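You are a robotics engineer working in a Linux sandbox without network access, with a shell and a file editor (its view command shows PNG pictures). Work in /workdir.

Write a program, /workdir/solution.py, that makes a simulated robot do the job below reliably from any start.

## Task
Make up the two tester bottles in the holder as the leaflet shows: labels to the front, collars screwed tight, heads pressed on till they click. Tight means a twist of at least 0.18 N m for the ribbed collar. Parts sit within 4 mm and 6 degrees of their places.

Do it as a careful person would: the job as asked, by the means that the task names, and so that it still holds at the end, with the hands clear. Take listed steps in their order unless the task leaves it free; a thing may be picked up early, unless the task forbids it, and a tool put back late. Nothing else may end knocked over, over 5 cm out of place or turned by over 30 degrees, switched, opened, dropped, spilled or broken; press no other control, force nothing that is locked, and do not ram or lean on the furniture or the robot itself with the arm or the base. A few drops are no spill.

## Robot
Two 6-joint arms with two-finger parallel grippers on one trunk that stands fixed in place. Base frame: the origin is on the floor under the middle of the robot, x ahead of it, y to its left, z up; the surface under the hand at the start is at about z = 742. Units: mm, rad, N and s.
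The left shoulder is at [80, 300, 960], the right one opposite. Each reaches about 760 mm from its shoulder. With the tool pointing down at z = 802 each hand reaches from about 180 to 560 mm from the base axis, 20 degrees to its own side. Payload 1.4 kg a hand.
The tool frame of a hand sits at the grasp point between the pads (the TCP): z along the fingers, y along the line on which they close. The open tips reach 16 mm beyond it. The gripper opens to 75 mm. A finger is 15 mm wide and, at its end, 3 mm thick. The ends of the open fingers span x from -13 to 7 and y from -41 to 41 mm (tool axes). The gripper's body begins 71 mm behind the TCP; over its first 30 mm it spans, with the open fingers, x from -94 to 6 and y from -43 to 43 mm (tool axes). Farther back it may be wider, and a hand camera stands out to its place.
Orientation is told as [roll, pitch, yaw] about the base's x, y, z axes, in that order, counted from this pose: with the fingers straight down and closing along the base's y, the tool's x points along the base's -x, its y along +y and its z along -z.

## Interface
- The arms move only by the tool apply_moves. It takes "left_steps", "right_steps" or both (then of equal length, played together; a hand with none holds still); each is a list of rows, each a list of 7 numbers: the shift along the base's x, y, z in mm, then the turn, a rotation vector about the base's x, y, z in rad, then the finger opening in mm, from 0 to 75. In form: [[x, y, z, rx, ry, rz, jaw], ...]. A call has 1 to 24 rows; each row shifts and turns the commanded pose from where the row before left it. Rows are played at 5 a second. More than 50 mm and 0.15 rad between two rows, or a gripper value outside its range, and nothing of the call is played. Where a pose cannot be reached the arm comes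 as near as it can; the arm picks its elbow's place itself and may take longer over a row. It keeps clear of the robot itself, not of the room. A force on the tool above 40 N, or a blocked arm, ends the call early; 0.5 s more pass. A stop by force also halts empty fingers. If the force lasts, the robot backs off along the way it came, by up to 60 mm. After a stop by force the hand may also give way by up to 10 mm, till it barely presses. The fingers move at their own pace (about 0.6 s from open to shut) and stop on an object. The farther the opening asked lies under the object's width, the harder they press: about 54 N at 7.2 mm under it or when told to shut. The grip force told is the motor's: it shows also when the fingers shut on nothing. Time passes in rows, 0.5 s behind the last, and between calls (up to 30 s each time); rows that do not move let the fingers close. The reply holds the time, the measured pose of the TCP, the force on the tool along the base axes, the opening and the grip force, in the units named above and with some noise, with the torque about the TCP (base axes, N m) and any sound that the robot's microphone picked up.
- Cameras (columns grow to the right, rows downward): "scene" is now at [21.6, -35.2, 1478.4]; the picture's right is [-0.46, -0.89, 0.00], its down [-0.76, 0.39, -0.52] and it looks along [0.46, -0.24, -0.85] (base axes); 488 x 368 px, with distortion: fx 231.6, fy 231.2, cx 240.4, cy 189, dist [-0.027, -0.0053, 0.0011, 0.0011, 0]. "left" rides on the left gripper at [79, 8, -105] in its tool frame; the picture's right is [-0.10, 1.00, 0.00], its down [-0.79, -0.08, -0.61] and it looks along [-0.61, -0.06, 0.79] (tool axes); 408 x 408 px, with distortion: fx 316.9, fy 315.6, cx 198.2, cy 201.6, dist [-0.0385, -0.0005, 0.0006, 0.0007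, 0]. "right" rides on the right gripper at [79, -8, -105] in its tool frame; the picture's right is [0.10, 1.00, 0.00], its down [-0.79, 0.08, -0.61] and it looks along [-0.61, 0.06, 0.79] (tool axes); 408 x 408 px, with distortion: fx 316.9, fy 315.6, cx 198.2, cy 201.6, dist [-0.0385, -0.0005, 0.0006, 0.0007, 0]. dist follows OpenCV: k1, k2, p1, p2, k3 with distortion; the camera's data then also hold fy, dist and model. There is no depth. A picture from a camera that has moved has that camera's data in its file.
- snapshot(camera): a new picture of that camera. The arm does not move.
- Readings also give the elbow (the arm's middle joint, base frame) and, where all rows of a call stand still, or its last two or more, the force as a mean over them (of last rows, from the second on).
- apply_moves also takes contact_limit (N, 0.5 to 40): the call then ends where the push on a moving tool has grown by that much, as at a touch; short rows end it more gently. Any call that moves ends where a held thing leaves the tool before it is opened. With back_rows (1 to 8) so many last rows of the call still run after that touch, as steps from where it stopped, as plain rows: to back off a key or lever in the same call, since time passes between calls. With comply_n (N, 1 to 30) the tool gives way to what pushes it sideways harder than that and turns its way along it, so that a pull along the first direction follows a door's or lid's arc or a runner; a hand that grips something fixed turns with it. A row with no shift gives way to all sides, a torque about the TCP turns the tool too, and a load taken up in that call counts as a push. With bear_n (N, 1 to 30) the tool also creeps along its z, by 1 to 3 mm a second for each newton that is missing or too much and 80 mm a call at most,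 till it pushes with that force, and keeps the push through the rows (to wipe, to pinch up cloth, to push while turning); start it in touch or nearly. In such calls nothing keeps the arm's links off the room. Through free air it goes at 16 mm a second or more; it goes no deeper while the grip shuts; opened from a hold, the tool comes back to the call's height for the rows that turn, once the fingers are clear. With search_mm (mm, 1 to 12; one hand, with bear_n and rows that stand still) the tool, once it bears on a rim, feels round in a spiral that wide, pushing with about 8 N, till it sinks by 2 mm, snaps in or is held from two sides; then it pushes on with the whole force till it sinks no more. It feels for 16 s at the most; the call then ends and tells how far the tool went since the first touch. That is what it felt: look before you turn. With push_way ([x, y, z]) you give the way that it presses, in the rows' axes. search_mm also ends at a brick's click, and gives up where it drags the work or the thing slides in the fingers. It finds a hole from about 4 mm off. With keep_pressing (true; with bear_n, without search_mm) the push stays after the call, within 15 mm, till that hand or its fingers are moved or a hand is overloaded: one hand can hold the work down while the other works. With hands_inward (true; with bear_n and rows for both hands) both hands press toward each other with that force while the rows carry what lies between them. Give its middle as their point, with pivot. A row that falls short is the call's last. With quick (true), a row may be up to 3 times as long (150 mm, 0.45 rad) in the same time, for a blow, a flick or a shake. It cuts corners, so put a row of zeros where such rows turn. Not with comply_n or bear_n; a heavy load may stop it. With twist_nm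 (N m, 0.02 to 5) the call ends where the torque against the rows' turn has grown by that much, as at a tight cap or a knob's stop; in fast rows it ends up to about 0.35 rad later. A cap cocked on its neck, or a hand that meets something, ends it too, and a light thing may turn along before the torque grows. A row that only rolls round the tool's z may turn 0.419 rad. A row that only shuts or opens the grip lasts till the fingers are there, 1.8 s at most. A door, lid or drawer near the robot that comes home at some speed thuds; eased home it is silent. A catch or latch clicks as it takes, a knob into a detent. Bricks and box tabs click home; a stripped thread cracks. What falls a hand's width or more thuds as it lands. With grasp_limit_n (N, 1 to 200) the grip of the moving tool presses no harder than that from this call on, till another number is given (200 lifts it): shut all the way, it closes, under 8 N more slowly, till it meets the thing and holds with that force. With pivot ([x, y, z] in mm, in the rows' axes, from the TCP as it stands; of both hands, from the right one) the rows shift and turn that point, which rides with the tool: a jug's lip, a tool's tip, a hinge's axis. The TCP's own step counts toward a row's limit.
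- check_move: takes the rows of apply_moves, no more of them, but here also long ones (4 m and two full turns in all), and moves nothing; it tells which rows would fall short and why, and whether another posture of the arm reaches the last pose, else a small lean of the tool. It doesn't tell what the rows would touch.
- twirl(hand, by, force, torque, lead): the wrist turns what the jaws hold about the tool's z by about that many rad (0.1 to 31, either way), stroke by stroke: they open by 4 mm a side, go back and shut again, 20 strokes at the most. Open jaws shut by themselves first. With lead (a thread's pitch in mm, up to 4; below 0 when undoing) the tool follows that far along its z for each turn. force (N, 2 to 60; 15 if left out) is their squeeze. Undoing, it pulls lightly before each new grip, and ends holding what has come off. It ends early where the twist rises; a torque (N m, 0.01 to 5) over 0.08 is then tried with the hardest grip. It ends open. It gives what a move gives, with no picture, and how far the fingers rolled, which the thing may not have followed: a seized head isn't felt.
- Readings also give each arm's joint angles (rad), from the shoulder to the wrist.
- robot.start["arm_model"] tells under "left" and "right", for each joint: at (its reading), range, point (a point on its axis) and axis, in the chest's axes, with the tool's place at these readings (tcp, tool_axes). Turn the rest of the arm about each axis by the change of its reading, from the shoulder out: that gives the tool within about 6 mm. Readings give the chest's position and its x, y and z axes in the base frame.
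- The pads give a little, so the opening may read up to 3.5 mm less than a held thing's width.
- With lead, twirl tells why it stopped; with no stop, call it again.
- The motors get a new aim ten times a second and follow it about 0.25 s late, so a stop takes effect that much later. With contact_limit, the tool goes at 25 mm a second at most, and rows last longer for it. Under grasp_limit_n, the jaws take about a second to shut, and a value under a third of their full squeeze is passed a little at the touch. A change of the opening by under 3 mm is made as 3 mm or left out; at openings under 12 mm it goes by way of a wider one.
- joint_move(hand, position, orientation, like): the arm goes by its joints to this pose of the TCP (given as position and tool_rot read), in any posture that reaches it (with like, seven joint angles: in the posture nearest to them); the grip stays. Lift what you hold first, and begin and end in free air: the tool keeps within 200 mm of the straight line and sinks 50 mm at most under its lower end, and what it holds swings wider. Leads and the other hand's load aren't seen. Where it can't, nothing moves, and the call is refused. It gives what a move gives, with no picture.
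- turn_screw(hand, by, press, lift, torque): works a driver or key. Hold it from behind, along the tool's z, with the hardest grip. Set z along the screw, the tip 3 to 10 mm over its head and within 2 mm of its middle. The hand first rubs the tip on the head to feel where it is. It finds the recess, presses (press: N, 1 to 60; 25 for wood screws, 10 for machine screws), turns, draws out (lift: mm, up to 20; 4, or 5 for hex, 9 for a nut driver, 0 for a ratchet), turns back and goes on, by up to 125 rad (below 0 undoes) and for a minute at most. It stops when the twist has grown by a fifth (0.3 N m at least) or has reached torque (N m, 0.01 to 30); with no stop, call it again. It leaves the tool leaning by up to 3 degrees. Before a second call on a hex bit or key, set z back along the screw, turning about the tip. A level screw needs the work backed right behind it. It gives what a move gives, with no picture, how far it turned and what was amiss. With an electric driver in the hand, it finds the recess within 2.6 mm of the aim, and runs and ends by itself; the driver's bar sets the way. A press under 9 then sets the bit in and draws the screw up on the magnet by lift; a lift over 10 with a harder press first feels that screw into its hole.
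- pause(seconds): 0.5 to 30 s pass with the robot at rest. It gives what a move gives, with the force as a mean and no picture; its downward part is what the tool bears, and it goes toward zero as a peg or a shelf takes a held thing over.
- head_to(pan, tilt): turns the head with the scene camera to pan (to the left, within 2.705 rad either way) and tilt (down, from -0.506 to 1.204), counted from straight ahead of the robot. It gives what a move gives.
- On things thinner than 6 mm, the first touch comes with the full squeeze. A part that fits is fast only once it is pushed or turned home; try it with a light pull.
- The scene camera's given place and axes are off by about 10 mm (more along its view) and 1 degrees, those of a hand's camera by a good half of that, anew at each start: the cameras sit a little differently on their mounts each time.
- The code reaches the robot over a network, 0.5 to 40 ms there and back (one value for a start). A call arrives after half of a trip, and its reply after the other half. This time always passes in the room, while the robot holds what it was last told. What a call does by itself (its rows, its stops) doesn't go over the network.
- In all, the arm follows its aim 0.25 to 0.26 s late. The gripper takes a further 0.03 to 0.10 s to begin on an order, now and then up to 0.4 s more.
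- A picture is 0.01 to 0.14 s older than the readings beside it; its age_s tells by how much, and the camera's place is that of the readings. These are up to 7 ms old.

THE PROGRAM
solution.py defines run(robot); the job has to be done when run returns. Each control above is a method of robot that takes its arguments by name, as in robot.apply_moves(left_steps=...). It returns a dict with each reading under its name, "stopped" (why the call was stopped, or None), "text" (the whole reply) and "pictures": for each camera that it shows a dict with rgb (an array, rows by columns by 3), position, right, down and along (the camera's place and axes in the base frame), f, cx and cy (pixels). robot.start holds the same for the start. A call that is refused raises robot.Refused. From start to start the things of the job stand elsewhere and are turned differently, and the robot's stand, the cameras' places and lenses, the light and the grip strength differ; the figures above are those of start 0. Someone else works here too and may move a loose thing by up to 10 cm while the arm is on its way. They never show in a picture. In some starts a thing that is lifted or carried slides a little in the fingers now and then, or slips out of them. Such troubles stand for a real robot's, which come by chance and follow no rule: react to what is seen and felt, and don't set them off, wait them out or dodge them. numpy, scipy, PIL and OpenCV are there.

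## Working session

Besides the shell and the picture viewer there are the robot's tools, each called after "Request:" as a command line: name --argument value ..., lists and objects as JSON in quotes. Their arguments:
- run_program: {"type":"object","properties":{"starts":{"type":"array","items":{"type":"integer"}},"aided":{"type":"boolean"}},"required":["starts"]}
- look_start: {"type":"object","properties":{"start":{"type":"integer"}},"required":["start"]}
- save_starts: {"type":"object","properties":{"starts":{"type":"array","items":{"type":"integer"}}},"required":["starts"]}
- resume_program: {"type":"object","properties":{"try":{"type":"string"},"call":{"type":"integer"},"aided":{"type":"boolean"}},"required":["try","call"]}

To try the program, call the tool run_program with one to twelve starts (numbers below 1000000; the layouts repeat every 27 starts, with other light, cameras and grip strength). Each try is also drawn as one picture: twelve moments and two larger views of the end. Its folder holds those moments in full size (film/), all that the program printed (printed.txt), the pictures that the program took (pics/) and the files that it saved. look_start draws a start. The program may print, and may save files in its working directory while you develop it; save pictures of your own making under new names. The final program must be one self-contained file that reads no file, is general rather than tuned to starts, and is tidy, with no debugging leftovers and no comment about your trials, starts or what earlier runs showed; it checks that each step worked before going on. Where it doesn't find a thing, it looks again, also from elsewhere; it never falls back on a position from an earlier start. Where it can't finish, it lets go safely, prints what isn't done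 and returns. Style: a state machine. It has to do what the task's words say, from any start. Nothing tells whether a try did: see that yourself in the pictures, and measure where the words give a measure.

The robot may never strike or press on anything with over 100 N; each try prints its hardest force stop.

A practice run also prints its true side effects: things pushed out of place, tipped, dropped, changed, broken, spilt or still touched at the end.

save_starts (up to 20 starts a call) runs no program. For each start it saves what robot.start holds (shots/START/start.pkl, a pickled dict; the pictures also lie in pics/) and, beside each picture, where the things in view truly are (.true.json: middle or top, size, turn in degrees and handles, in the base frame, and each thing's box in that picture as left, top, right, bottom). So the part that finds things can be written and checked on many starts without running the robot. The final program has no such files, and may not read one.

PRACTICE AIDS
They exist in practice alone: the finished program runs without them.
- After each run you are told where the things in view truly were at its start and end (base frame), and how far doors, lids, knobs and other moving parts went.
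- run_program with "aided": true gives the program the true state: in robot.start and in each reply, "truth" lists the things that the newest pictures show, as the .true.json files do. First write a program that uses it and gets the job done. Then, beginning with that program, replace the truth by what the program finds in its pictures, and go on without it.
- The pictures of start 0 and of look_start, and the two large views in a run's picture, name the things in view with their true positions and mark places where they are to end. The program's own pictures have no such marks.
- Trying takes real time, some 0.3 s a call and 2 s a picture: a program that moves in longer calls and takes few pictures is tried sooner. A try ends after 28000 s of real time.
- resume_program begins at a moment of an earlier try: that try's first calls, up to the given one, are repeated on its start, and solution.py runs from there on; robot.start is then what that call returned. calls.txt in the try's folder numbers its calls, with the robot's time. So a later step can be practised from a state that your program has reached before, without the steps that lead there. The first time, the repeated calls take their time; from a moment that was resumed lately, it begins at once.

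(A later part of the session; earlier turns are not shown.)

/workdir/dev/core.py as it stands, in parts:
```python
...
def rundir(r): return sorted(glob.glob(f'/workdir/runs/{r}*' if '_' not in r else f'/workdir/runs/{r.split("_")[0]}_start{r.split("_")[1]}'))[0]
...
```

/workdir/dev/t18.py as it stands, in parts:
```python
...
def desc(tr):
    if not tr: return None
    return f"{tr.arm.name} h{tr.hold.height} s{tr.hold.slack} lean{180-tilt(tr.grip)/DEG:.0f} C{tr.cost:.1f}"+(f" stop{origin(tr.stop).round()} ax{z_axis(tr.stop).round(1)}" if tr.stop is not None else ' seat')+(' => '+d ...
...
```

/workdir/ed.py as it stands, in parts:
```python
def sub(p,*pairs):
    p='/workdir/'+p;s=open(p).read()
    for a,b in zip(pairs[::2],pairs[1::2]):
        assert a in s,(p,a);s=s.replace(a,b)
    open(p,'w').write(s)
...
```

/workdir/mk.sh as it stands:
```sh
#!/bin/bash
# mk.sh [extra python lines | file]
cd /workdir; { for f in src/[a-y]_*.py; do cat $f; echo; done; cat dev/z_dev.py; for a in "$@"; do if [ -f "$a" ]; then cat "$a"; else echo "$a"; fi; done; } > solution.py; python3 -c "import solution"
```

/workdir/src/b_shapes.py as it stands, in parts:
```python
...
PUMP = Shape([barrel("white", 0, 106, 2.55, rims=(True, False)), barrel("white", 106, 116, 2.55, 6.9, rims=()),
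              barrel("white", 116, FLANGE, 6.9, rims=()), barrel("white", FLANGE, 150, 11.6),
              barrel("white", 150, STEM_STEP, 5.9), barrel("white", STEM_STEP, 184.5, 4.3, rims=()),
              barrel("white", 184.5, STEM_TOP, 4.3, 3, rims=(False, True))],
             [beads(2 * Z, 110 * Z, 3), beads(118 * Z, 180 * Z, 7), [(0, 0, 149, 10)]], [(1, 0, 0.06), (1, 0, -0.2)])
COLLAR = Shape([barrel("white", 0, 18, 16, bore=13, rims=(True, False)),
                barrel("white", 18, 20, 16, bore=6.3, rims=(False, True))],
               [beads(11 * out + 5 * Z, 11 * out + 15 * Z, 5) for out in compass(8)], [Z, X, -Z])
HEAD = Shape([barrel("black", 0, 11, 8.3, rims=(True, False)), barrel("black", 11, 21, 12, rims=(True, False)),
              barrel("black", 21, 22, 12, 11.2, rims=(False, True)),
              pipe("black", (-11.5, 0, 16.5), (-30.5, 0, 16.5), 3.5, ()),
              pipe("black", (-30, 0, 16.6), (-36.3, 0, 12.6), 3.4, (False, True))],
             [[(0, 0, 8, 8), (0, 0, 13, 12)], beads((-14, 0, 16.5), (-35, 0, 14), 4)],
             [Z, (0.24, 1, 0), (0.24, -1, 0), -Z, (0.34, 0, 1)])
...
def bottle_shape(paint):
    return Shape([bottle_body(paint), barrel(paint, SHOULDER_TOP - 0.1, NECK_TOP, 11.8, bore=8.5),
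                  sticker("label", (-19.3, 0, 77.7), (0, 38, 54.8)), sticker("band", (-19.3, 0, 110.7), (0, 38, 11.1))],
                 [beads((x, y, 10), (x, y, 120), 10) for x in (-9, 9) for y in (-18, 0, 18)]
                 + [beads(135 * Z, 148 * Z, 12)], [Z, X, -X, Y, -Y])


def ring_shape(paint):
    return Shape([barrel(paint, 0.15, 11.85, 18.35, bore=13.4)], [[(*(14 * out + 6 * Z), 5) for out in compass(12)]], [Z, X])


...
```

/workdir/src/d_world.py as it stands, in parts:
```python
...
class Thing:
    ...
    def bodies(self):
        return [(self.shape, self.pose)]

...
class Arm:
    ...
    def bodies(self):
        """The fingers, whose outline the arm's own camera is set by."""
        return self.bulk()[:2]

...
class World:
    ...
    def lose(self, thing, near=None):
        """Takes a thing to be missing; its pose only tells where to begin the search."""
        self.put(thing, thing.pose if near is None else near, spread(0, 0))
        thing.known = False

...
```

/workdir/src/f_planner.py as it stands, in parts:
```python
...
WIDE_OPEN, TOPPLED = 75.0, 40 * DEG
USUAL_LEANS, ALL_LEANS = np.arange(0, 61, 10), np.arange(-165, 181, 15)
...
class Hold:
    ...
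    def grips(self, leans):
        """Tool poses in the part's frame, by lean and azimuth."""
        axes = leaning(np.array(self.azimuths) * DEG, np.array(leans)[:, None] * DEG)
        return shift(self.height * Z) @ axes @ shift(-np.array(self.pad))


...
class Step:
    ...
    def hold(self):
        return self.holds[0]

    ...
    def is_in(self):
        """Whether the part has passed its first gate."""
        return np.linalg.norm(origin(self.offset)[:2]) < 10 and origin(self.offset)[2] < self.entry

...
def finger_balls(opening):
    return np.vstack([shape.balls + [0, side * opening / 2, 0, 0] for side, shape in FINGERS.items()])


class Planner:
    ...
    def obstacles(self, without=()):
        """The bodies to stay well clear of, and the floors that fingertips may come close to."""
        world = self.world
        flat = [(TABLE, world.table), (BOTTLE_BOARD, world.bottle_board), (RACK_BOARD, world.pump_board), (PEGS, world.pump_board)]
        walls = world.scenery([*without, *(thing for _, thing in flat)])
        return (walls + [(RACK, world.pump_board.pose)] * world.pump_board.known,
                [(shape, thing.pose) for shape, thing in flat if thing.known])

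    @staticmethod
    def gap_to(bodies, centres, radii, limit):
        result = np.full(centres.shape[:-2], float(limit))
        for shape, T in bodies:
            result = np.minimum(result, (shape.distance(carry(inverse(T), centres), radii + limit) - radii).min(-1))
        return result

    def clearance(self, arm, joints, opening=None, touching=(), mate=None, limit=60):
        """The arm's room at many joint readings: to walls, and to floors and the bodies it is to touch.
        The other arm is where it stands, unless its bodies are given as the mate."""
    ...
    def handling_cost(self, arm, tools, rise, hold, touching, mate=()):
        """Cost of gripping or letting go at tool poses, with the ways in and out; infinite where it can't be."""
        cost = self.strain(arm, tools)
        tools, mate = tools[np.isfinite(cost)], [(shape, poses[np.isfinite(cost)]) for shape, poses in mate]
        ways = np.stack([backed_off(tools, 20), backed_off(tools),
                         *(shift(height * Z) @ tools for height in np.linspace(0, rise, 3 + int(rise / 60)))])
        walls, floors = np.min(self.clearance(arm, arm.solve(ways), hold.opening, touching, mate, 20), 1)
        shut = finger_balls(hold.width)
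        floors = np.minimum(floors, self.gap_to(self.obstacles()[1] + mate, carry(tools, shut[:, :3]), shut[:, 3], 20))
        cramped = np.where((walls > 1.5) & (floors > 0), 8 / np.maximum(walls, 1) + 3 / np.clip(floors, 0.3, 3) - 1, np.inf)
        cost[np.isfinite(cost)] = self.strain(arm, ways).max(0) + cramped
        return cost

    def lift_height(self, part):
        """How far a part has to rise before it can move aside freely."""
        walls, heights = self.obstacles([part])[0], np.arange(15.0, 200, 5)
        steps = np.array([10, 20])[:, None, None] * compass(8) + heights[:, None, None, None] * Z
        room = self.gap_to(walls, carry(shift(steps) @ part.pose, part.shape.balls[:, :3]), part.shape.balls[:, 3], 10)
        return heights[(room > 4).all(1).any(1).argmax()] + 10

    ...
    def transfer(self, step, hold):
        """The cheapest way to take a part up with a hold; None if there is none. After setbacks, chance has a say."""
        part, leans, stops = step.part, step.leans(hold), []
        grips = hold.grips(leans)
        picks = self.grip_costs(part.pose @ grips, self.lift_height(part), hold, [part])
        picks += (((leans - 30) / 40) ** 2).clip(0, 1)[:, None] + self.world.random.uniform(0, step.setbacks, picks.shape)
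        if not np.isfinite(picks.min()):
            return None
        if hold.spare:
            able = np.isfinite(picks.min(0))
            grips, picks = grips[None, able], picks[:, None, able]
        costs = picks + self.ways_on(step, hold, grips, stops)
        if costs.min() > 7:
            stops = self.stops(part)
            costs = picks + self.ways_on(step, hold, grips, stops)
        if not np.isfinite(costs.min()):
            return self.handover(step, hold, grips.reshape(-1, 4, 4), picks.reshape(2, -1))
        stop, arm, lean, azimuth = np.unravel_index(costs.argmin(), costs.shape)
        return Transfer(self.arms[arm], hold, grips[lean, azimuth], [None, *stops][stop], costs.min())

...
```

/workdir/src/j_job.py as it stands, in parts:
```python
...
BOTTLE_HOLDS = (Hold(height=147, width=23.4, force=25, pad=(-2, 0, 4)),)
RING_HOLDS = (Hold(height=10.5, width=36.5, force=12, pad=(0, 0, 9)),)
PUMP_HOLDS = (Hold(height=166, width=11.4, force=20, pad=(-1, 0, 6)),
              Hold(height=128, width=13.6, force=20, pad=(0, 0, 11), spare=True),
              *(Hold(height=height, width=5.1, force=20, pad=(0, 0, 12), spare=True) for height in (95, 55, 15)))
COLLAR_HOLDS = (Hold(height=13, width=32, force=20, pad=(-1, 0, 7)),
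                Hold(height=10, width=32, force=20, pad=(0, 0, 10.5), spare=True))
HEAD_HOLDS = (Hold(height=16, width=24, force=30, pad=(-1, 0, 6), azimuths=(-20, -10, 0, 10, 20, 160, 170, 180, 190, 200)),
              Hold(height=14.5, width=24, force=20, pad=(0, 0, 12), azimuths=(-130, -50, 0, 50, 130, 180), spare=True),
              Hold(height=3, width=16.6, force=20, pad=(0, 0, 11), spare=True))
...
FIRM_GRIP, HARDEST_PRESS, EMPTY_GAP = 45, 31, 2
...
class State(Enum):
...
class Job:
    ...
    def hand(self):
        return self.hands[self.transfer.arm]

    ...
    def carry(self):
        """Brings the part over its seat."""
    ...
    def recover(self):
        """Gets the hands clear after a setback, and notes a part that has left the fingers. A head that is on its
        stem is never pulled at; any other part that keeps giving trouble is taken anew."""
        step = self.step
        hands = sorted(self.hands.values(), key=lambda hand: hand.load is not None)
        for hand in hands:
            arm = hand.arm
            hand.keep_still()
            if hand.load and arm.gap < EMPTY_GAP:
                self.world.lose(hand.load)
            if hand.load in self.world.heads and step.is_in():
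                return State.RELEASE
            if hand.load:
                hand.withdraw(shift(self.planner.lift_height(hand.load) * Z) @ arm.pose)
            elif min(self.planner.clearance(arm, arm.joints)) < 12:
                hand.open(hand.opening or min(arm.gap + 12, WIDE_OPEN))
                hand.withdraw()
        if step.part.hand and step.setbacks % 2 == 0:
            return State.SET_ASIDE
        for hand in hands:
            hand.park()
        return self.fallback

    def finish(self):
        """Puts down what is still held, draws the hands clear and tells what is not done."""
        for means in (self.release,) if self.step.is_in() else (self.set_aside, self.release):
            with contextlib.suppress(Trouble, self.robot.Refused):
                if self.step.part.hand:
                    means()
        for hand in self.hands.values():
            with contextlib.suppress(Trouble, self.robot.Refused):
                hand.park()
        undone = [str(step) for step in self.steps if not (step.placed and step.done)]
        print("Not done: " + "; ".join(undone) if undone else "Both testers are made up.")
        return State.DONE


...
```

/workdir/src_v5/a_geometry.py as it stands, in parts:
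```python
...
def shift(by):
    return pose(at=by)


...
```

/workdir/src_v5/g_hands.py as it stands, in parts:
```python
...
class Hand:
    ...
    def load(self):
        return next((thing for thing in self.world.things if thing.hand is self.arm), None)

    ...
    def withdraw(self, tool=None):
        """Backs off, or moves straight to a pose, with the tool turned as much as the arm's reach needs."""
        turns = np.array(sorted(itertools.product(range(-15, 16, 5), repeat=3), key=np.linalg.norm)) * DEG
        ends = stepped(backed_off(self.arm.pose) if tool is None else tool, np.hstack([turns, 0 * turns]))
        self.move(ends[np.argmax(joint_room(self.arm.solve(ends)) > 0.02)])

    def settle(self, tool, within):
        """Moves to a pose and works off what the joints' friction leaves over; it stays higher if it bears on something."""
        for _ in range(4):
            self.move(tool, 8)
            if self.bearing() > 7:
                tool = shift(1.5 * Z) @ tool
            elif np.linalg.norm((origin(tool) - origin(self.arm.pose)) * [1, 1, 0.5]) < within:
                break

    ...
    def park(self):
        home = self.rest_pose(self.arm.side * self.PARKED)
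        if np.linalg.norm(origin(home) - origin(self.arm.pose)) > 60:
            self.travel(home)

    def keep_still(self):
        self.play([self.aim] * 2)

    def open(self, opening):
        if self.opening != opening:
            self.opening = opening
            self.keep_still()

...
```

```bash
cd /workdir && cat src/b_shapes.py; cat dev/t23.py; cat dev/t18.py | head -50
```

```text
# -------------------------------------------------------------------------------------- shapes

# Tone of each paint against the wooden top, and its spread: log brightness, green, warmth.
PAINTS = {
    "other": ((0.5, -0.04, -0.17), (0.55, 0.08, 0.12)),
    "wood": ((0.0, 0.0, 0.0), (0.13, 0.02, 0.03)),
    "board": ((-0.25, -0.06, -0.25), (0.18, 0.02, 0.04)),
    "plate": ((0.15, -0.05, -0.22), (0.2, 0.02, 0.05)),
    "pocket": ((-0.27, -0.05, -0.23), (0.25, 0.02, 0.05)),
    "yellow": ((-0.03, 0.25, 0.22), (0.2, 0.09, 0.11)),
    "green": ((-0.25, 0.47, -0.32), (0.27, 0.13, 0.08)),
    "pink": ((0.03, -0.46, 0.01), (0.27, 0.12, 0.06)),
    "white": ((0.5, -0.05, -0.18), (0.28, 0.025, 0.04)),
    "label": ((0.55, -0.04, -0.16), (0.28, 0.06, 0.05)),
    "band": ((-0.2, -0.04, -0.2), (0.3, 0.12, 0.07)),
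    "black": ((-0.7, -0.05, -0.18), (0.3, 0.025, 0.05)),
}
PAINT = {name: index for index, name in enumerate(PAINTS)}
PAINT_TONE, PAINT_SPREAD = np.moveaxis(np.array(list(PAINTS.values())), 1, 0)
SKYLIGHT = 0.55
CORNERS = np.array(list(itertools.product((-1, 1), repeat=3)), float)


def ray_span(planes, eye, rays):
    """Where rays enter and leave a convex body, and through which planes."""
    rate = rays @ planes[:, :3].T + 1e-12
    reach = -(planes[:, :3] @ eye + planes[:, 3]) / rate
    enter, leave = np.where(rate < 0, reach, -np.inf), np.where(rate > 0, reach, np.inf)
    return enter.max(1), leave.min(1), enter.argmax(1), leave.argmin(1)


@dataclass
class Solid:
    """A convex body, perhaps with a convex bore. An edge row is point, tangent, rounding, length."""
    paint: str
    corners: np.ndarray
    planes: np.ndarray
    edges: np.ndarray
    bore: np.ndarray = None

    def placed(self, T):
        def moved(planes):
            return None if planes is None else planes @ inverse(T)
        edges = np.hstack([carry(T, self.edges[:, :3]), self.edges[:, 3:6] @ T[:3, :3].T, self.edges[:, 6:]])
        return Solid(self.paint, carry(T, self.corners), moved(self.planes), edges, moved(self.bore))

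    def distance(self, points):
        outside = (points @ self.planes[:, :3].T + self.planes[:, 3]).max(-1)
        if self.bore is None:
            return outside
        return np.maximum(outside, -(points @ self.bore[:, :3].T + self.bore[:, 3]).max(-1))

    def hit(self, eye, rays, shrink):
        """Distance along each ray to the body, made thinner by shrink, and the normal there."""
        thinner = np.array([0, 0, 0, shrink])
        enter, leave, face, _ = ray_span(self.planes + thinner, eye, rays)
        normal = self.planes[face, :3]
        if self.bore is not None:
            bore_enter, bore_leave, _, wall = ray_span(self.bore - thinner, eye, rays)
            inside = (bore_enter <= enter) & (enter < bore_leave)
            enter = np.where(inside, bore_leave, enter)
            normal = np.where(inside[:, None], -self.bore[wall, :3], normal)
        return np.where((0 < enter) & (enter < leave), enter, np.inf), normal


def bounding_planes(corners, normals, rounding=0.0):
    return np.column_stack([normals, -(corners @ normals.T).max(0) - rounding])


def compass(count):
    angles = np.arange(count) * 2 * np.pi / count
    return np.column_stack([np.cos(angles), np.sin(angles), np.zeros(count)])


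def straight_edge(start, end, radii=(0.0, 0.0)):
    """Edge rows along a sharp edge, or along both outlines of a rod."""
    start, end = np.asarray(start, float), np.asarray(end, float)
    length = np.linalg.norm(end - start)
    count = int(np.clip(length / 1.2, 1, 50))
    part = (np.arange(count) + 0.5) / count
    rows = np.column_stack([start + np.outer(part, end - start), np.tile(unit(end - start), (count, 1)),
                            np.interp(part, (0, 1), radii), np.full(count, length / count)])
    return np.vstack([rows, rows * [1, 1, 1, 1, 1, 1, -1, 1]]) if any(radii) else rows


def round_edge(radius, height):
    count = int(5 * radius)
    out = compass(count)
    return np.column_stack([radius * out + height * Z, np.cross(Z, out), np.zeros(count),
                            np.full(count, 2 * np.pi * radius / count)])


def box_edges(corners):
    return [straight_edge(a, b) for a, b in itertools.combinations(corners, 2)
            if np.count_nonzero(a - b) == 1 and np.linalg.norm(a - b) > 1]


def block(paint, centre, size, wall=None):
    """A box; with a wall, it is open at top and bottom."""
    corners = centre + CORNERS * np.array(size) / 2
    edges, bore = box_edges(corners), None
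    if wall:
        inner = corners - CORNERS * [wall, wall, 0]
        edges, bore = edges + box_edges(inner), bounding_planes(inner, compass(4))
    return Solid(paint, corners, bounding_planes(corners, np.vstack([np.eye(3), -np.eye(3)])), np.vstack(edges), bore)


def sticker(paint, centre, size):
    """A flat patch; one of its sizes is zero."""
    solid = block(paint, centre, np.maximum(size, 0.3))
    solid.edges = np.vstack(box_edges(np.unique(centre + CORNERS * size / 2, axis=0)))
    return solid


def barrel(paint, bottom, top, radius, top_radius=None, bore=None, rims=(True, True)):
    """A cylinder, cone or tube about the z axis."""
    top_radius = top_radius or radius
    out = compass(24)
    corners = np.vstack([radius * out + bottom * Z, top_radius * out + top * Z])
    normals = np.vstack([unit(out + Z * (radius - top_radius) / (top - bottom)), Z, -Z])
    edges = [straight_edge(bottom * Z, top * Z, (radius, top_radius))]
    edges += itertools.compress([round_edge(radius, bottom), round_edge(top_radius, top)], rims)
    if bore:
        edges += [round_edge(bore, bottom), round_edge(bore, top)]
    return Solid(paint, corners, bounding_planes(corners, normals), np.vstack(edges),
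                 bounding_planes(bore * out, out) if bore else None)


def pipe(paint, start, end, radius, rims):
    start, end = np.array(start, float), np.array(end, float)
    return barrel(paint, 0, np.linalg.norm(end - start), radius, rims=rims).placed(aligned(shift(start), end - start))


def hull(paint, corners, outline=()):
    edges = [straight_edge(a, b) for a, b in zip(outline, outline[1:])]
    planes = np.unique(ConvexHull(corners).equations.round(5), axis=0)
    return Solid(paint, np.array(corners, float), planes, np.vstack(edges + [np.zeros((0, 8))]))


def beads(start, end, radius, end_radius=None):
    """A row of balls (centre, radius), which stand in for a moving body when room is checked."""
    ends = np.array([[*start, radius], [*end, end_radius or radius]], float)
    return np.linspace(*ends, int(np.linalg.norm(ends[1, :3] - ends[0, :3]) / max(ends[:, 3].mean(), 5)) + 2)


class Shape:
    """Some solids, the first of which has the paint that the thing is best told by. It can rest with any
    of the directions in ups pointing up, most likely with the first."""

    def __init__(self, solids, balls=(), ups=(Z,)):
        self.solids, self.paint = solids, PAINT[solids[0].paint]
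        self.balls = np.vstack([np.zeros((0, 4)), *balls])
        self.edges = np.vstack([solid.edges for solid in solids])
        self.corners = np.vstack([solid.corners for solid in solids])
        self.box = bounding_planes(self.corners, np.vstack([np.eye(3), -np.eye(3)]))
        self.middle, self.core = (self.corners.min(0) + self.corners.max(0)) / 2, solids[0].corners.mean(0)
        self.round = np.isclose(*np.ptp(self.corners, axis=0)[:2])
        turns = np.array([inverse(aligned(np.eye(4), np.array(up))) for up in ups])
        self.attitudes = shift(-carry(turns, self.corners).min(1) * Z - carry(turns, self.middle) * (X + Y)) @ turns

    def distance(self, points, matters=np.inf):
        """Lower bound of the points' distances, worked out in detail where it is under matters."""
        result = (np.abs(points - self.middle) + self.box[:3, 3] + self.middle).max(-1)
        near = result < matters
        if near.any():
            result[near] = np.min([solid.distance(points[near]) for solid in self.solids], 0)
        return result


# Every thing has its origin in the middle of its foot; its front faces along -x.
PLATE_TOP, POCKET_TOP, POCKET_X, POCKET_Y = 12.0, 52.0, 5.0, 50.0
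BOARD_TOP, RACK_TOP, RACK_X, RACK_HOLE_Y = 8.0, 168.0, 48.3, 35.0
SHOULDER_TOP, NECK_TOP = 130.0, 160.0
FLANGE, STEM_STEP, STEM_TOP = 148.0, 176.0, 186.0

HOLDER = Shape([sticker("yellow", (-39.5, 0, PLATE_TOP + 0.1), (21.6, 120.3, 0)),
                block("plate", (0, 0, 5.8), (99.7, 219, 11.6)),
                *(block("pocket", (POCKET_X, y, 32), (54, 72, 40), wall=5.65) for y in (POCKET_Y, -POCKET_Y))])
BOTTLE_BOARD = Shape([block("board", (0, 0, 4), (160, 190, BOARD_TOP))])
RACK_BOARD = Shape([block("board", (0, 0, 4), (160, 210, BOARD_TOP))])
RACK = Shape([block("board", (RACK_X, 0, RACK_TOP - 1.5), (36, 150, 3.5)),
              *(block("board", (RACK_X, y, 86.5), (35.2, 5.7, 157)) for y in (72.1, -72.1))])
PUMP_BOARD = Shape(RACK_BOARD.solids + RACK.solids)
PEGS = Shape([pipe("board", (-39.9, y, 0), (-39.9, y, BOARD_TOP + 9), 4, ()) for y in (-24.3, -74.5)])
PUMP = Shape([barrel("white", 0, 106, 2.55, rims=(True, False)), barrel("white", 106, 116, 2.55, 6.9, rims=()),
              barrel("white", 116, FLANGE, 6.9, rims=()), barrel("white", FLANGE, 150, 11.6),
              barrel("white", 150, STEM_STEP, 5.9), barrel("white", STEM_STEP, 184.5, 4.3, rims=()),
              barrel("white", 184.5, STEM_TOP, 4.3, 3, rims=(False, True))],
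             [beads(2 * Z, 110 * Z, 3), beads(118 * Z, 180 * Z, 7), [(0, 0, 149, 10)]], [(1, 0, 0.06), (1, 0, -0.2)])
COLLAR = Shape([barrel("white", 0, 18, 16, bore=13, rims=(True, False)),
                barrel("white", 18, 20, 16, bore=6.3, rims=(False, True))],
               [beads(11 * out + 5 * Z, 11 * out + 15 * Z, 5) for out in compass(8)], [Z, X, -Z])
HEAD = Shape([barrel("black", 0, 11, 8.3, rims=(True, False)), barrel("black", 11, 21, 12, rims=(True, False)),
              barrel("black", 21, 22, 12, 11.2, rims=(False, True)),
              pipe("black", (-11.5, 0, 16.5), (-30.5, 0, 16.5), 3.5, ()),
              pipe("black", (-30, 0, 16.6), (-36.3, 0, 12.6), 3.4, (False, True))],
             [[(0, 0, 8, 8), (0, 0, 13, 12)], beads((-14, 0, 16.5), (-35, 0, 14), 4)],
             [Z, (0.24, 1, 0), (0.24, -1, 0), -Z, (0.34, 0, 1)])


def bottle_body(paint, wide=9.9, narrow=3.7):
    """A box with widely rounded sides and shoulder, and a narrowly rounded foot."""
    posts = np.array([(1, 1, 0), (-1, 1, 0), (-1, -1, 0), (1, -1, 0)]) * (19 - wide, 28 - wide, 0)
    top, foot = posts + (SHOULDER_TOP - wide) * Z, posts + narrow * Z
    normals = unit(np.vstack([compass(24), *(compass(16) + up * Z for up in (-1, 0.5, 1.5)), Z, -Z]))
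    foot_rim = (foot[:, None] + (wide - narrow) * compass(48)).reshape(-1, 3)
    planes = np.minimum(bounding_planes(top, normals, wide), bounding_planes(foot_rim, normals, narrow))
    edges = []
    for i, out in enumerate((wide - narrow) * compass(4)):
        edges += [straight_edge(foot[i], top[i], (wide, wide)), straight_edge(top[i - 1], top[i], (wide, wide)),
                  straight_edge(foot[i - 1] + out, foot[i] + out, (narrow, narrow))]
    return Solid(paint, (CORNERS + Z) * (19, 28, SHOULDER_TOP / 2), planes, np.vstack(edges))


def bottle_shape(paint):
    return Shape([bottle_body(paint), barrel(paint, SHOULDER_TOP - 0.1, NECK_TOP, 11.8, bore=8.5),
                  sticker("label", (-19.3, 0, 77.7), (0, 38, 54.8)), sticker("band", (-19.3, 0, 110.7), (0, 38, 11.1))],
                 [beads((x, y, 10), (x, y, 120), 10) for x in (-9, 9) for y in (-18, 0, 18)]
                 + [beads(135 * Z, 148 * Z, 12)], [Z, X, -X, Y, -Y])


def ring_shape(paint):
    return Shape([barrel(paint, 0.15, 11.85, 18.35, bore=13.4)], [[(*(14 * out + 6 * Z), 5) for out in compass(12)]], [Z, X])


# The robot's own parts: a finger (at zero opening) and the palm in the tool's frame, then the links.
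FINGER_OUTLINE = np.array([(6.4, 24.16, -52.4), (6, 7.53, -11.81), (5.94, 2.65, 15.72), (4.69, 0.25, 16.34),
                           (-7.51, -0.33, 13.21), (-52.4, 2.21, -37.57)])
FINGER_WAIST = [(6, 7.53, -11.81), (6, 1.1, -11.81), (-29.6, 0.92, -11.81), (-29.6, 4.5, -11.81)]
FINGER_ROOT = [(6.4, 24.16, -52.4), (6, 2.5, -52.4), (-66, 3, -52.4), (-66, 20, -52.4)]


def finger_shape(side):
    mirror = np.array([1, side, 1])
    tip = np.vstack([FINGER_OUTLINE[2:5], [(-7.5, 2.4, 13.2)], FINGER_WAIST]) * mirror
    balls = np.vstack([beads((4, 1.5, 14), (2.5, 4, -12), 2, 3.5), beads((-6, 1.5, 12), (-26, 3, -12), 2, 3),
                       beads((-1, 1.5, 14), (-12, 4, -12), 2, 3.5), beads((2, 5, -17), (-4, 13, -56), 4, 11),
                       beads((-15, 5, -17), (-30, 13, -56), 4, 11), beads((-30, 4, -17), (-58, 13, -56), 4, 11),
                       beads((-72, 13, -63), (-90, 13, -66), 11)])
    return Shape([hull("black", tip, FINGER_OUTLINE * mirror),
                  hull("black", np.vstack([FINGER_WAIST, FINGER_ROOT]) * mirror),
                  hull("black", ((-46, 13.5, -62) + CORNERS * (52.5, 11, 10)) * mirror)], [balls * [1, side, 1, 1]])


FINGERS = {side: finger_shape(side) for side in (1, -1)}
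PALM = Shape([block("black", (-44, 0, -76), (101, 88, 30)), pipe("black", (-44, 0, -195), (-44, 0, -90), 30, ())],
             [beads((x, -30, -77), (x, 30, -77), 16) for x in (-8, -32, -56, -80)]
             + [beads((-44, 0, -110), (-44, 0, -180), 33), [(-80, 0, -100, 18)]])
HAND_CAMERA = Shape([block("black", (88, 0, -124), (36, 46, 50)), pipe("black", (-16, 0, -124), (85, 0, -130), 12, ())],
                    [beads((86, 0, -114), (90, 0, -134), 22), beads((-10, 0, -124), (70, 0, -130), 13)])
LINKS = [Shape([pipe("other", start - radius * unit(end - start), end + radius * unit(end - start), radius, ())
                for start, end, radius in rods], [beads(*rod) for rod in rods])
         for rods in ([(0 * Z, UPPER_ARM * Z, 50)], [(0 * Z, FOREARM * Z, 45)],
                      [(0 * Z, WRIST_LINK * Z, 40), (-59 * X + 40 * Z, -59 * X + WRIST_LINK * Z, 39)])]
TRUNK = Shape([block("other", (-38, 0, 433), (400, 880, 866)), block("other", (-50, 0, 1200), (200, 130, 700)),
               *(pipe("other", (60, y, 700), (60, y, 1090), 60, ()) for y in (300, -300))])
TABLE = Shape([block("wood", (500, 0, -50), (1400, 2400, 100))])
BACKDROP = Shape([block("other", (445, 0, 300), (400, 2400, 600))])


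from t18 import *
for a in sys.argv[1:]:
    r,c=a.split(':'); job=load(f'{rundir(r)}/st/c{c}_PICK.job',None); L['job']=job; print(a,end=' '); why(job)
from t14 import *
def desc(tr):
    if not tr: return None
    return f"{tr.arm.name} h{tr.hold.height} s{tr.hold.slack} lean{180-tilt(tr.grip)/DEG:.0f} C{tr.cost:.1f}"+(f" stop{origin(tr.stop).round()} ax{z_axis(tr.stop).round(1)}" if tr.stop is not None else ' seat')+(' => '+desc(tr.sequel) if tr.sequel else '')
def why(job):
    w=job.world; st=job.step; p=st.part; P=job.planner; top=origin(w.table.pose)[2]
    print(p.name,'mid',carry(p.pose,p.shape.middle)-top*Z,'axis',z_axis(p.pose),'x',p.pose[:3,0])
    for hold,leans in [(h,st.leans(h)) for h in st.holds]:
        grips=hold.grips(leans); o=f' h{hold.height} s{hold.slack}'
        for arm in w.arms.values():
            T=p.pose@grips; s=P.strain(arm,T); c=P.handling_cost(arm,T,P.lift_height(p),hold,[p])
            o+=f' | {arm.name[0]} {np.isfinite(s).sum()}/{np.isfinite(c).sum()} c{c.min():.1f}'
            if np.isfinite(s).any() and not np.isfinite(c).any():
                a,b=P.clearance(arm,arm.solve(T[np.isfinite(s)]),hold.opening,[p],[],20); i=np.minimum(a,b).argmax()
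                o+=f' w{a[i]:.0f} f{b[i]:.0f} {limiting(job,arm,T[np.isfinite(s)][i],hold.opening,[p])[1:]}'
        t=time.time(); tr=P.transfer(st,hold); print(o,'->',desc(tr),round(time.time()-t,1))

if __name__=='__main__':
  for r in sys.argv[1:]:
    print(r,end=' '); why(jobat(r,'PICK',-1))
```

```bash
cd /workdir && ./mk.sh && cd dev && cat > t24.py <<'E'
from t18 import *
for name,shape,holds in (('bottle',bottle_shape('pink'),BOTTLE_HOLDS),('ring',ring_shape('pink'),RING_HOLDS),('pump',PUMP,PUMP_HOLDS),('collar',COLLAR,COLLAR_HOLDS),('head',HEAD,HEAD_HOLDS)):
    for h in holds:
        sh=finger_balls(h.width)
        for leans in (USUAL_LEANS,ALL_LEANS):
            g=h.grips(leans); gap=Planner.gap_to([(shape,np.eye(4))],carry(g,sh[:,:3]),sh[:,3],20)
            print(name,h.height,' '.join(f'{l}:{a.min():.0f}/{a.max():.0f}' for l,a in zip(leans,gap)))
job=load(rundir('037_76')+'/st/c238_RECOVER.job',None); print(desc(job.transfer), job.transfer.grip)
E
python3 t24.py; python3 t18.py 037_78
```

```text
bottle 147 0:-1/-1 10:-1/-1 20:-0/-0 30:-1/-1 40:-1/-1 50:-1/-0 60:-0/-0
bottle 147 -165:-15/-6 -150:-17/-7 -135:-17/-7 -120:-16/-7 -105:-13/-7 -90:-10/-6 -75:-3/-0 -60:-1/-1 -45:-1/-0 -30:-1/-1 -15:-1/-1 0:-1/-1 15:-1/-1 30:-1/-1 45:-0/-0 60:-0/-0 75:-0/-0 90:-0/-0 105:-0/-0 120:-2/-1 135:-8/-5 150:-13/-6 165:-16/-6 180:-17/-6
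ring 10.5 0:-1/-1 10:-1/-1 20:-1/-1 30:-1/-1 40:-1/-1 50:-1/-1 60:-1/-1
ring 10.5 -165:-0/-0 -150:-0/-0 -135:-0/-0 -120:-0/-0 -105:-1/-1 -90:-1/-1 -75:-1/-1 -60:-1/-1 -45:-1/-1 -30:-1/-1 -15:-1/-1 0:-1/-1 15:-1/-1 30:-1/-1 45:-1/-1 60:-1/-1 75:-1/-0 90:-1/-0 105:-1/-0 120:-1/-0 135:-0/-0 150:-0/-0 165:-0/-0 180:-0/-0
pump 166 0:-1/-1 10:-1/-1 20:-1/-1 30:-1/-1 40:-1/-1 50:-1/-1 60:-1/-1
pump 166 -165:-3/-3 -150:-4/-4 -135:-3/-3 -120:-2/-2 -105:-3/-3 -90:-3/-3 -75:-1/-1 -60:-0/-0 -45:-1/-1 -30:-1/-1 -15:-1/-1 0:-1/-1 15:-0/-0 30:-1/-1 45:-1/-1 60:-1/-1 75:-0/-0 90:-1/-1 105:-1/-1 120:-0/-0 135:-1/-1 150:-4/-4 165:-3/-3 180:-4/-4
pump 128 0:-2/-2 10:-3/-3 20:-4/-4 30:-4/-4 40:-4/-4 50:-3/-3 60:-3/-3
pump 128 -165:-0/-0 -150:-0/-0 -135:-1/-1 -120:-1/-1 -105:-1/-1 -90:-1/-1 -75:-1/-1 -60:-0/-0 -45:-1/-1 -30:-1/-1 -15:-3/-3 0:-2/-2 15:-3/-3 30:-4/-4 45:-3/-3 60:-3/-3 75:-2/-2 90:-1/-1 105:-1/-1 120:-0/-0 135:-1/-1 150:-1/-1 165:-1/-1 180:-1/-1
pump 95 0:-7/-7 10:-5/-5 20:-7/-7 30:-7/-7 40:-6/-6 50:-6/-6 60:-4/-4
pump 95 -165:-0/-0 -150:-0/-0 -135:-0/-0 -120:-1/-1 -105:-0/-0 -90:-1/-1 -75:-0/-0 -60:-0/-0 -45:-0/-0 -30:-1/-1 -15:-3/-3 0:-7/-7 15:-4/-4 30:-7/-7 45:-6/-6 60:-4/-4 75:-0/-0 90:-1/-1 105:-0/-0 120:-0/-0 135:-0/-0 150:-1/-1 165:-1/-0 180:-0/-0
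pump 55 0:-4/-4 10:-4/-4 20:-4/-4 30:-4/-4 40:-7/-7 50:-3/-3 60:-1/-1
pump 55 -165:-0/-0 -150:-0/-0 -135:-0/-0 -120:-1/-1 -105:-0/-0 -90:-1/-1 -75:-0/-0 -60:-0/-0 -45:-0/-0 -30:-1/-1 -15:-1/-0 0:-4/-4 15:-2/-2 30:-4/-4 45:-6/-6 60:-1/-1 75:-0/-0 90:-1/-1 105:-0/-0 120:-0/-0 135:-0/-0 150:-1/-1 165:-1/-0 180:-0/-0
pump 15 0:-0/-0 10:-0/-0 20:-0/-0 30:-0/-0 40:-3/-3 50:-2/-2 60:-1/-1
pump 15 -165:-0/-0 -150:-0/-0 -135:-0/-0 -120:-1/-1 -105:-0/-0 -90:-1/-1 -75:-0/-0 -60:-0/-0 -45:-0/-0 -30:-1/-1 -15:-1/-0 0:-0/-0 15:-0/-0 30:-0/-0 45:-4/-4 60:-1/-1 75:-0/-0 90:-1/-1 105:-0/-0 120:-0/-0 135:-0/-0 150:-1/-1 165:-1/-0 180:-0/-0
collar 13 0:-1/-1 10:-1/-1 20:-0/-0 30:-1/-1 40:-1/-1 50:-1/-0 60:-0/-0
collar 13 -165:-1/-0 -150:-0/-0 -135:-1/-1 -120:-0/-0 -105:-0/-0 -90:-0/-0 -75:-1/-0 -60:-1/-0 -45:-1/-1 -30:-1/-0 -15:-1/-0 0:-1/-1 15:-1/-0 30:-1/-1 45:-1/-1 60:-0/-0 75:-0/-0 90:-0/-0 105:-1/-0 120:-1/-0 135:-1/-1 150:-1/-0 165:-1/-0 180:-1/-1
collar 10 0:-1/-1 10:-1/-0 20:-1/-0 30:-1/-0 40:-1/-1 50:-1/-1 60:-1/-1
collar 10 -165:-1/-0 -150:-1/-0 -135:-1/-1 -120:-1/-1 -105:-1/-0 -90:-1/-1 -75:-1/-1 -60:-1/-0 -45:-1/-0 -30:-1/-1 -15:-1/-1 0:-1/-1 15:-1/-0 30:-1/-0 45:-1/-1 60:-1/-1 75:-1/-0 90:-1/-1 105:-1/-1 120:-1/-0 135:-1/-0 150:-1/-1 165:-1/-1 180:-1/-1
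head 16 0:-0/-0 10:-1/-0 20:-1/-1 30:-0/-0 40:-0/-0 50:-1/-1 60:-1/-1
head 16 -165:-1/-1 -150:-0/-0 -135:-0/-0 -120:-1/-1 -105:-1/-1 -90:-1/-1 -75:-1/-1 -60:-2/-1 -45:-2/-1 -30:-1/-0 -15:-1/-1 0:-0/-0 15:-1/-1 30:-0/-0 45:-1/-1 60:-1/-1 75:-1/-1 90:-2/-1 105:-1/-1 120:-2/-1 135:-1/-1 150:-3/-1 165:-1/-1 180:-1/-1
head 14.5 0:-3/-1 10:-2/-1 20:-1/-1 30:-1/-0 40:-2/-0 50:-3/-1 60:-5/-1
head 14.5 -165:-1/-0 -150:-0/-0 -135:-1/-0 -120:-2/-1 -105:-4/-1 -90:-5/-0 -75:-2/-1 -60:-4/-0 -45:-5/-1 -30:-3/-1 -15:-4/-1 0:-3/-1 15:-1/-1 30:-1/-0 45:-2/-0 60:-5/-1 75:-4/-1 90:-2/-1 105:-5/-1 120:-4/-1 135:-4/-1 150:-4/-1 165:-2/-1 180:-1/-1
head 3 0:-5/-3 10:-4/-3 20:-5/-3 30:-5/-4 40:-6/-4 50:-6/-4 60:-6/-4
head 3 -165:-0/-0 -150:-0/-0 -135:-1/-1 -120:-1/-1 -105:-0/-0 -90:-0/-0 -75:-6/-0 -60:-6/-2 -45:-5/-3 -30:-6/-4 -15:-5/-4 0:-5/-3 15:-5/-3 30:-5/-4 45:-5/-3 60:-6/-4 75:-5/-4 90:-5/-3 105:-5/-2 120:-5/-1 135:-0/-0 150:-1/-1 165:-1/-1 180:-1/-0
left h147 s16 lean105 C38.6 stop[ 436.   59. 1069.] ax[-0.5 -0.7  0.4] => right h147 s16.0 lean30 C0.0 seat [[  0.    -1.    -0.     0.  ]
 [  0.26   0.    -0.97   4.38]
 [  0.97   0.     0.26 147.9 ]
 [  0.     0.     0.     1.  ]]
037_78 head mid [341.81  -2.77   6.94] axis [-0.66  0.69  0.31] x [0.75 0.62 0.23]
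 h16 s16.0 | l 28/0 cinf w-8 f-13 ('palm', 'ho') | r 10/0 cinf w-6 f-13 ('cam', 'trunk') -> None 0.0
 h14.5 s16.0 | l 14/0 cinf w20 f-4 ('link', 'he1') | r 17/0 cinf w20 f-9 ('fore', 'trunk') -> None 0.0
 h3 s16.0 | l 94/1 c5.0 | r 142/0 cinf w10 f0 ('cam', 'pibo') -> None 8.4
```

```bash
cd /workdir && cp -r src src_v6 && cat ed.py && PYTHONPATH=. python3 - <<'E'
from ed import *
sub('src/f_planner.py',
'''        picks += (((leans - 30) / 40) ** 2).clip(0, 1)[:, None] + self.world.random.uniform(0, step.setbacks, picks.shape)
''','''        picks += (((leans - 30) / 40) ** 2).clip(0, 1)[:, None] + self.world.random.uniform(0, step.setbacks, picks.shape)
        picks[:, self.finger_room(part.bodies(), part.pose @ grips, hold) < -2.5] = np.inf
''',
'''        shut = finger_balls(hold.width)
        floors = np.minimum(floors, self.gap_to(self.obstacles()[1] + mate, carry(tools, shut[:, :3]), shut[:, 3], 20))
''','''        floors = np.minimum(floors, self.finger_room(self.obstacles()[1] + mate, tools, hold))
''',
'''    @staticmethod
    def strain(arm, tools):''','''    def finger_room(self, bodies, tools, hold):
        """The room that the fingers have at tool poses when they are shut for a hold."""
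        shut = finger_balls(hold.width)
        return self.gap_to(bodies, carry(tools, shut[:, :3]), shut[:, 3], 20)

    @staticmethod
    def strain(arm, tools):''')
sub('src/j_job.py',
'''        for hand in hands:
            arm = hand.arm
            hand.keep_still()
            if hand.load and arm.gap < EMPTY_GAP:
                self.world.lose(hand.load)
            if hand.load in self.world.heads and step.is_in():
                return State.RELEASE
            if hand.load:
                hand.withdraw(shift(self.planner.lift_height(hand.load) * Z) @ arm.pose)
            elif min(self.planner.clearance(arm, arm.joints)) < 12:
                hand.open(hand.opening or min(arm.gap + 12, WIDE_OPEN))
                hand.withdraw()
''','''        for hand in hands:
            hand.keep_still()
            if hand.load and hand.arm.gap < EMPTY_GAP:
                self.world.lose(hand.load)
            if hand.load in self.world.heads and step.is_in():
                return State.RELEASE
            hand.get_clear()
''',
'''            with contextlib.suppress(Trouble, self.robot.Refused):
                hand.park()
''','''            with contextlib.suppress(Trouble, self.robot.Refused):
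                hand.get_clear()
                hand.park()
''')
sub('src/g_hands.py',
'''    def settle(self, tool, within):''','''    def get_clear(self):
        """Lifts the load free; without one, opens the fingers and backs off from whatever is close."""
        arm = self.arm
        if self.load:
            self.withdraw(shift(self.planner.lift_height(self.load) * Z) @ arm.pose)
        elif min(self.planner.clearance(arm, arm.joints)) < 12:
            self.open(self.opening or min(arm.gap + 12, WIDE_OPEN))
            self.withdraw()

    def settle(self, tool, within):''')
E
./mk.sh
```

```text
def sub(p,*pairs):
    p='/workdir/'+p;s=open(p).read()
    for a,b in zip(pairs[::2],pairs[1::2]):
        assert a in s,(p,a);s=s.replace(a,b)
    open(p,'w').write(s)
def cut(p,a,b,new):
    p='/workdir/'+p;s=open(p).read();i=s.index(a);j=s.index(b,i) if b else len(s);open(p,'w').write(s[:i]+new+s[j:])
```

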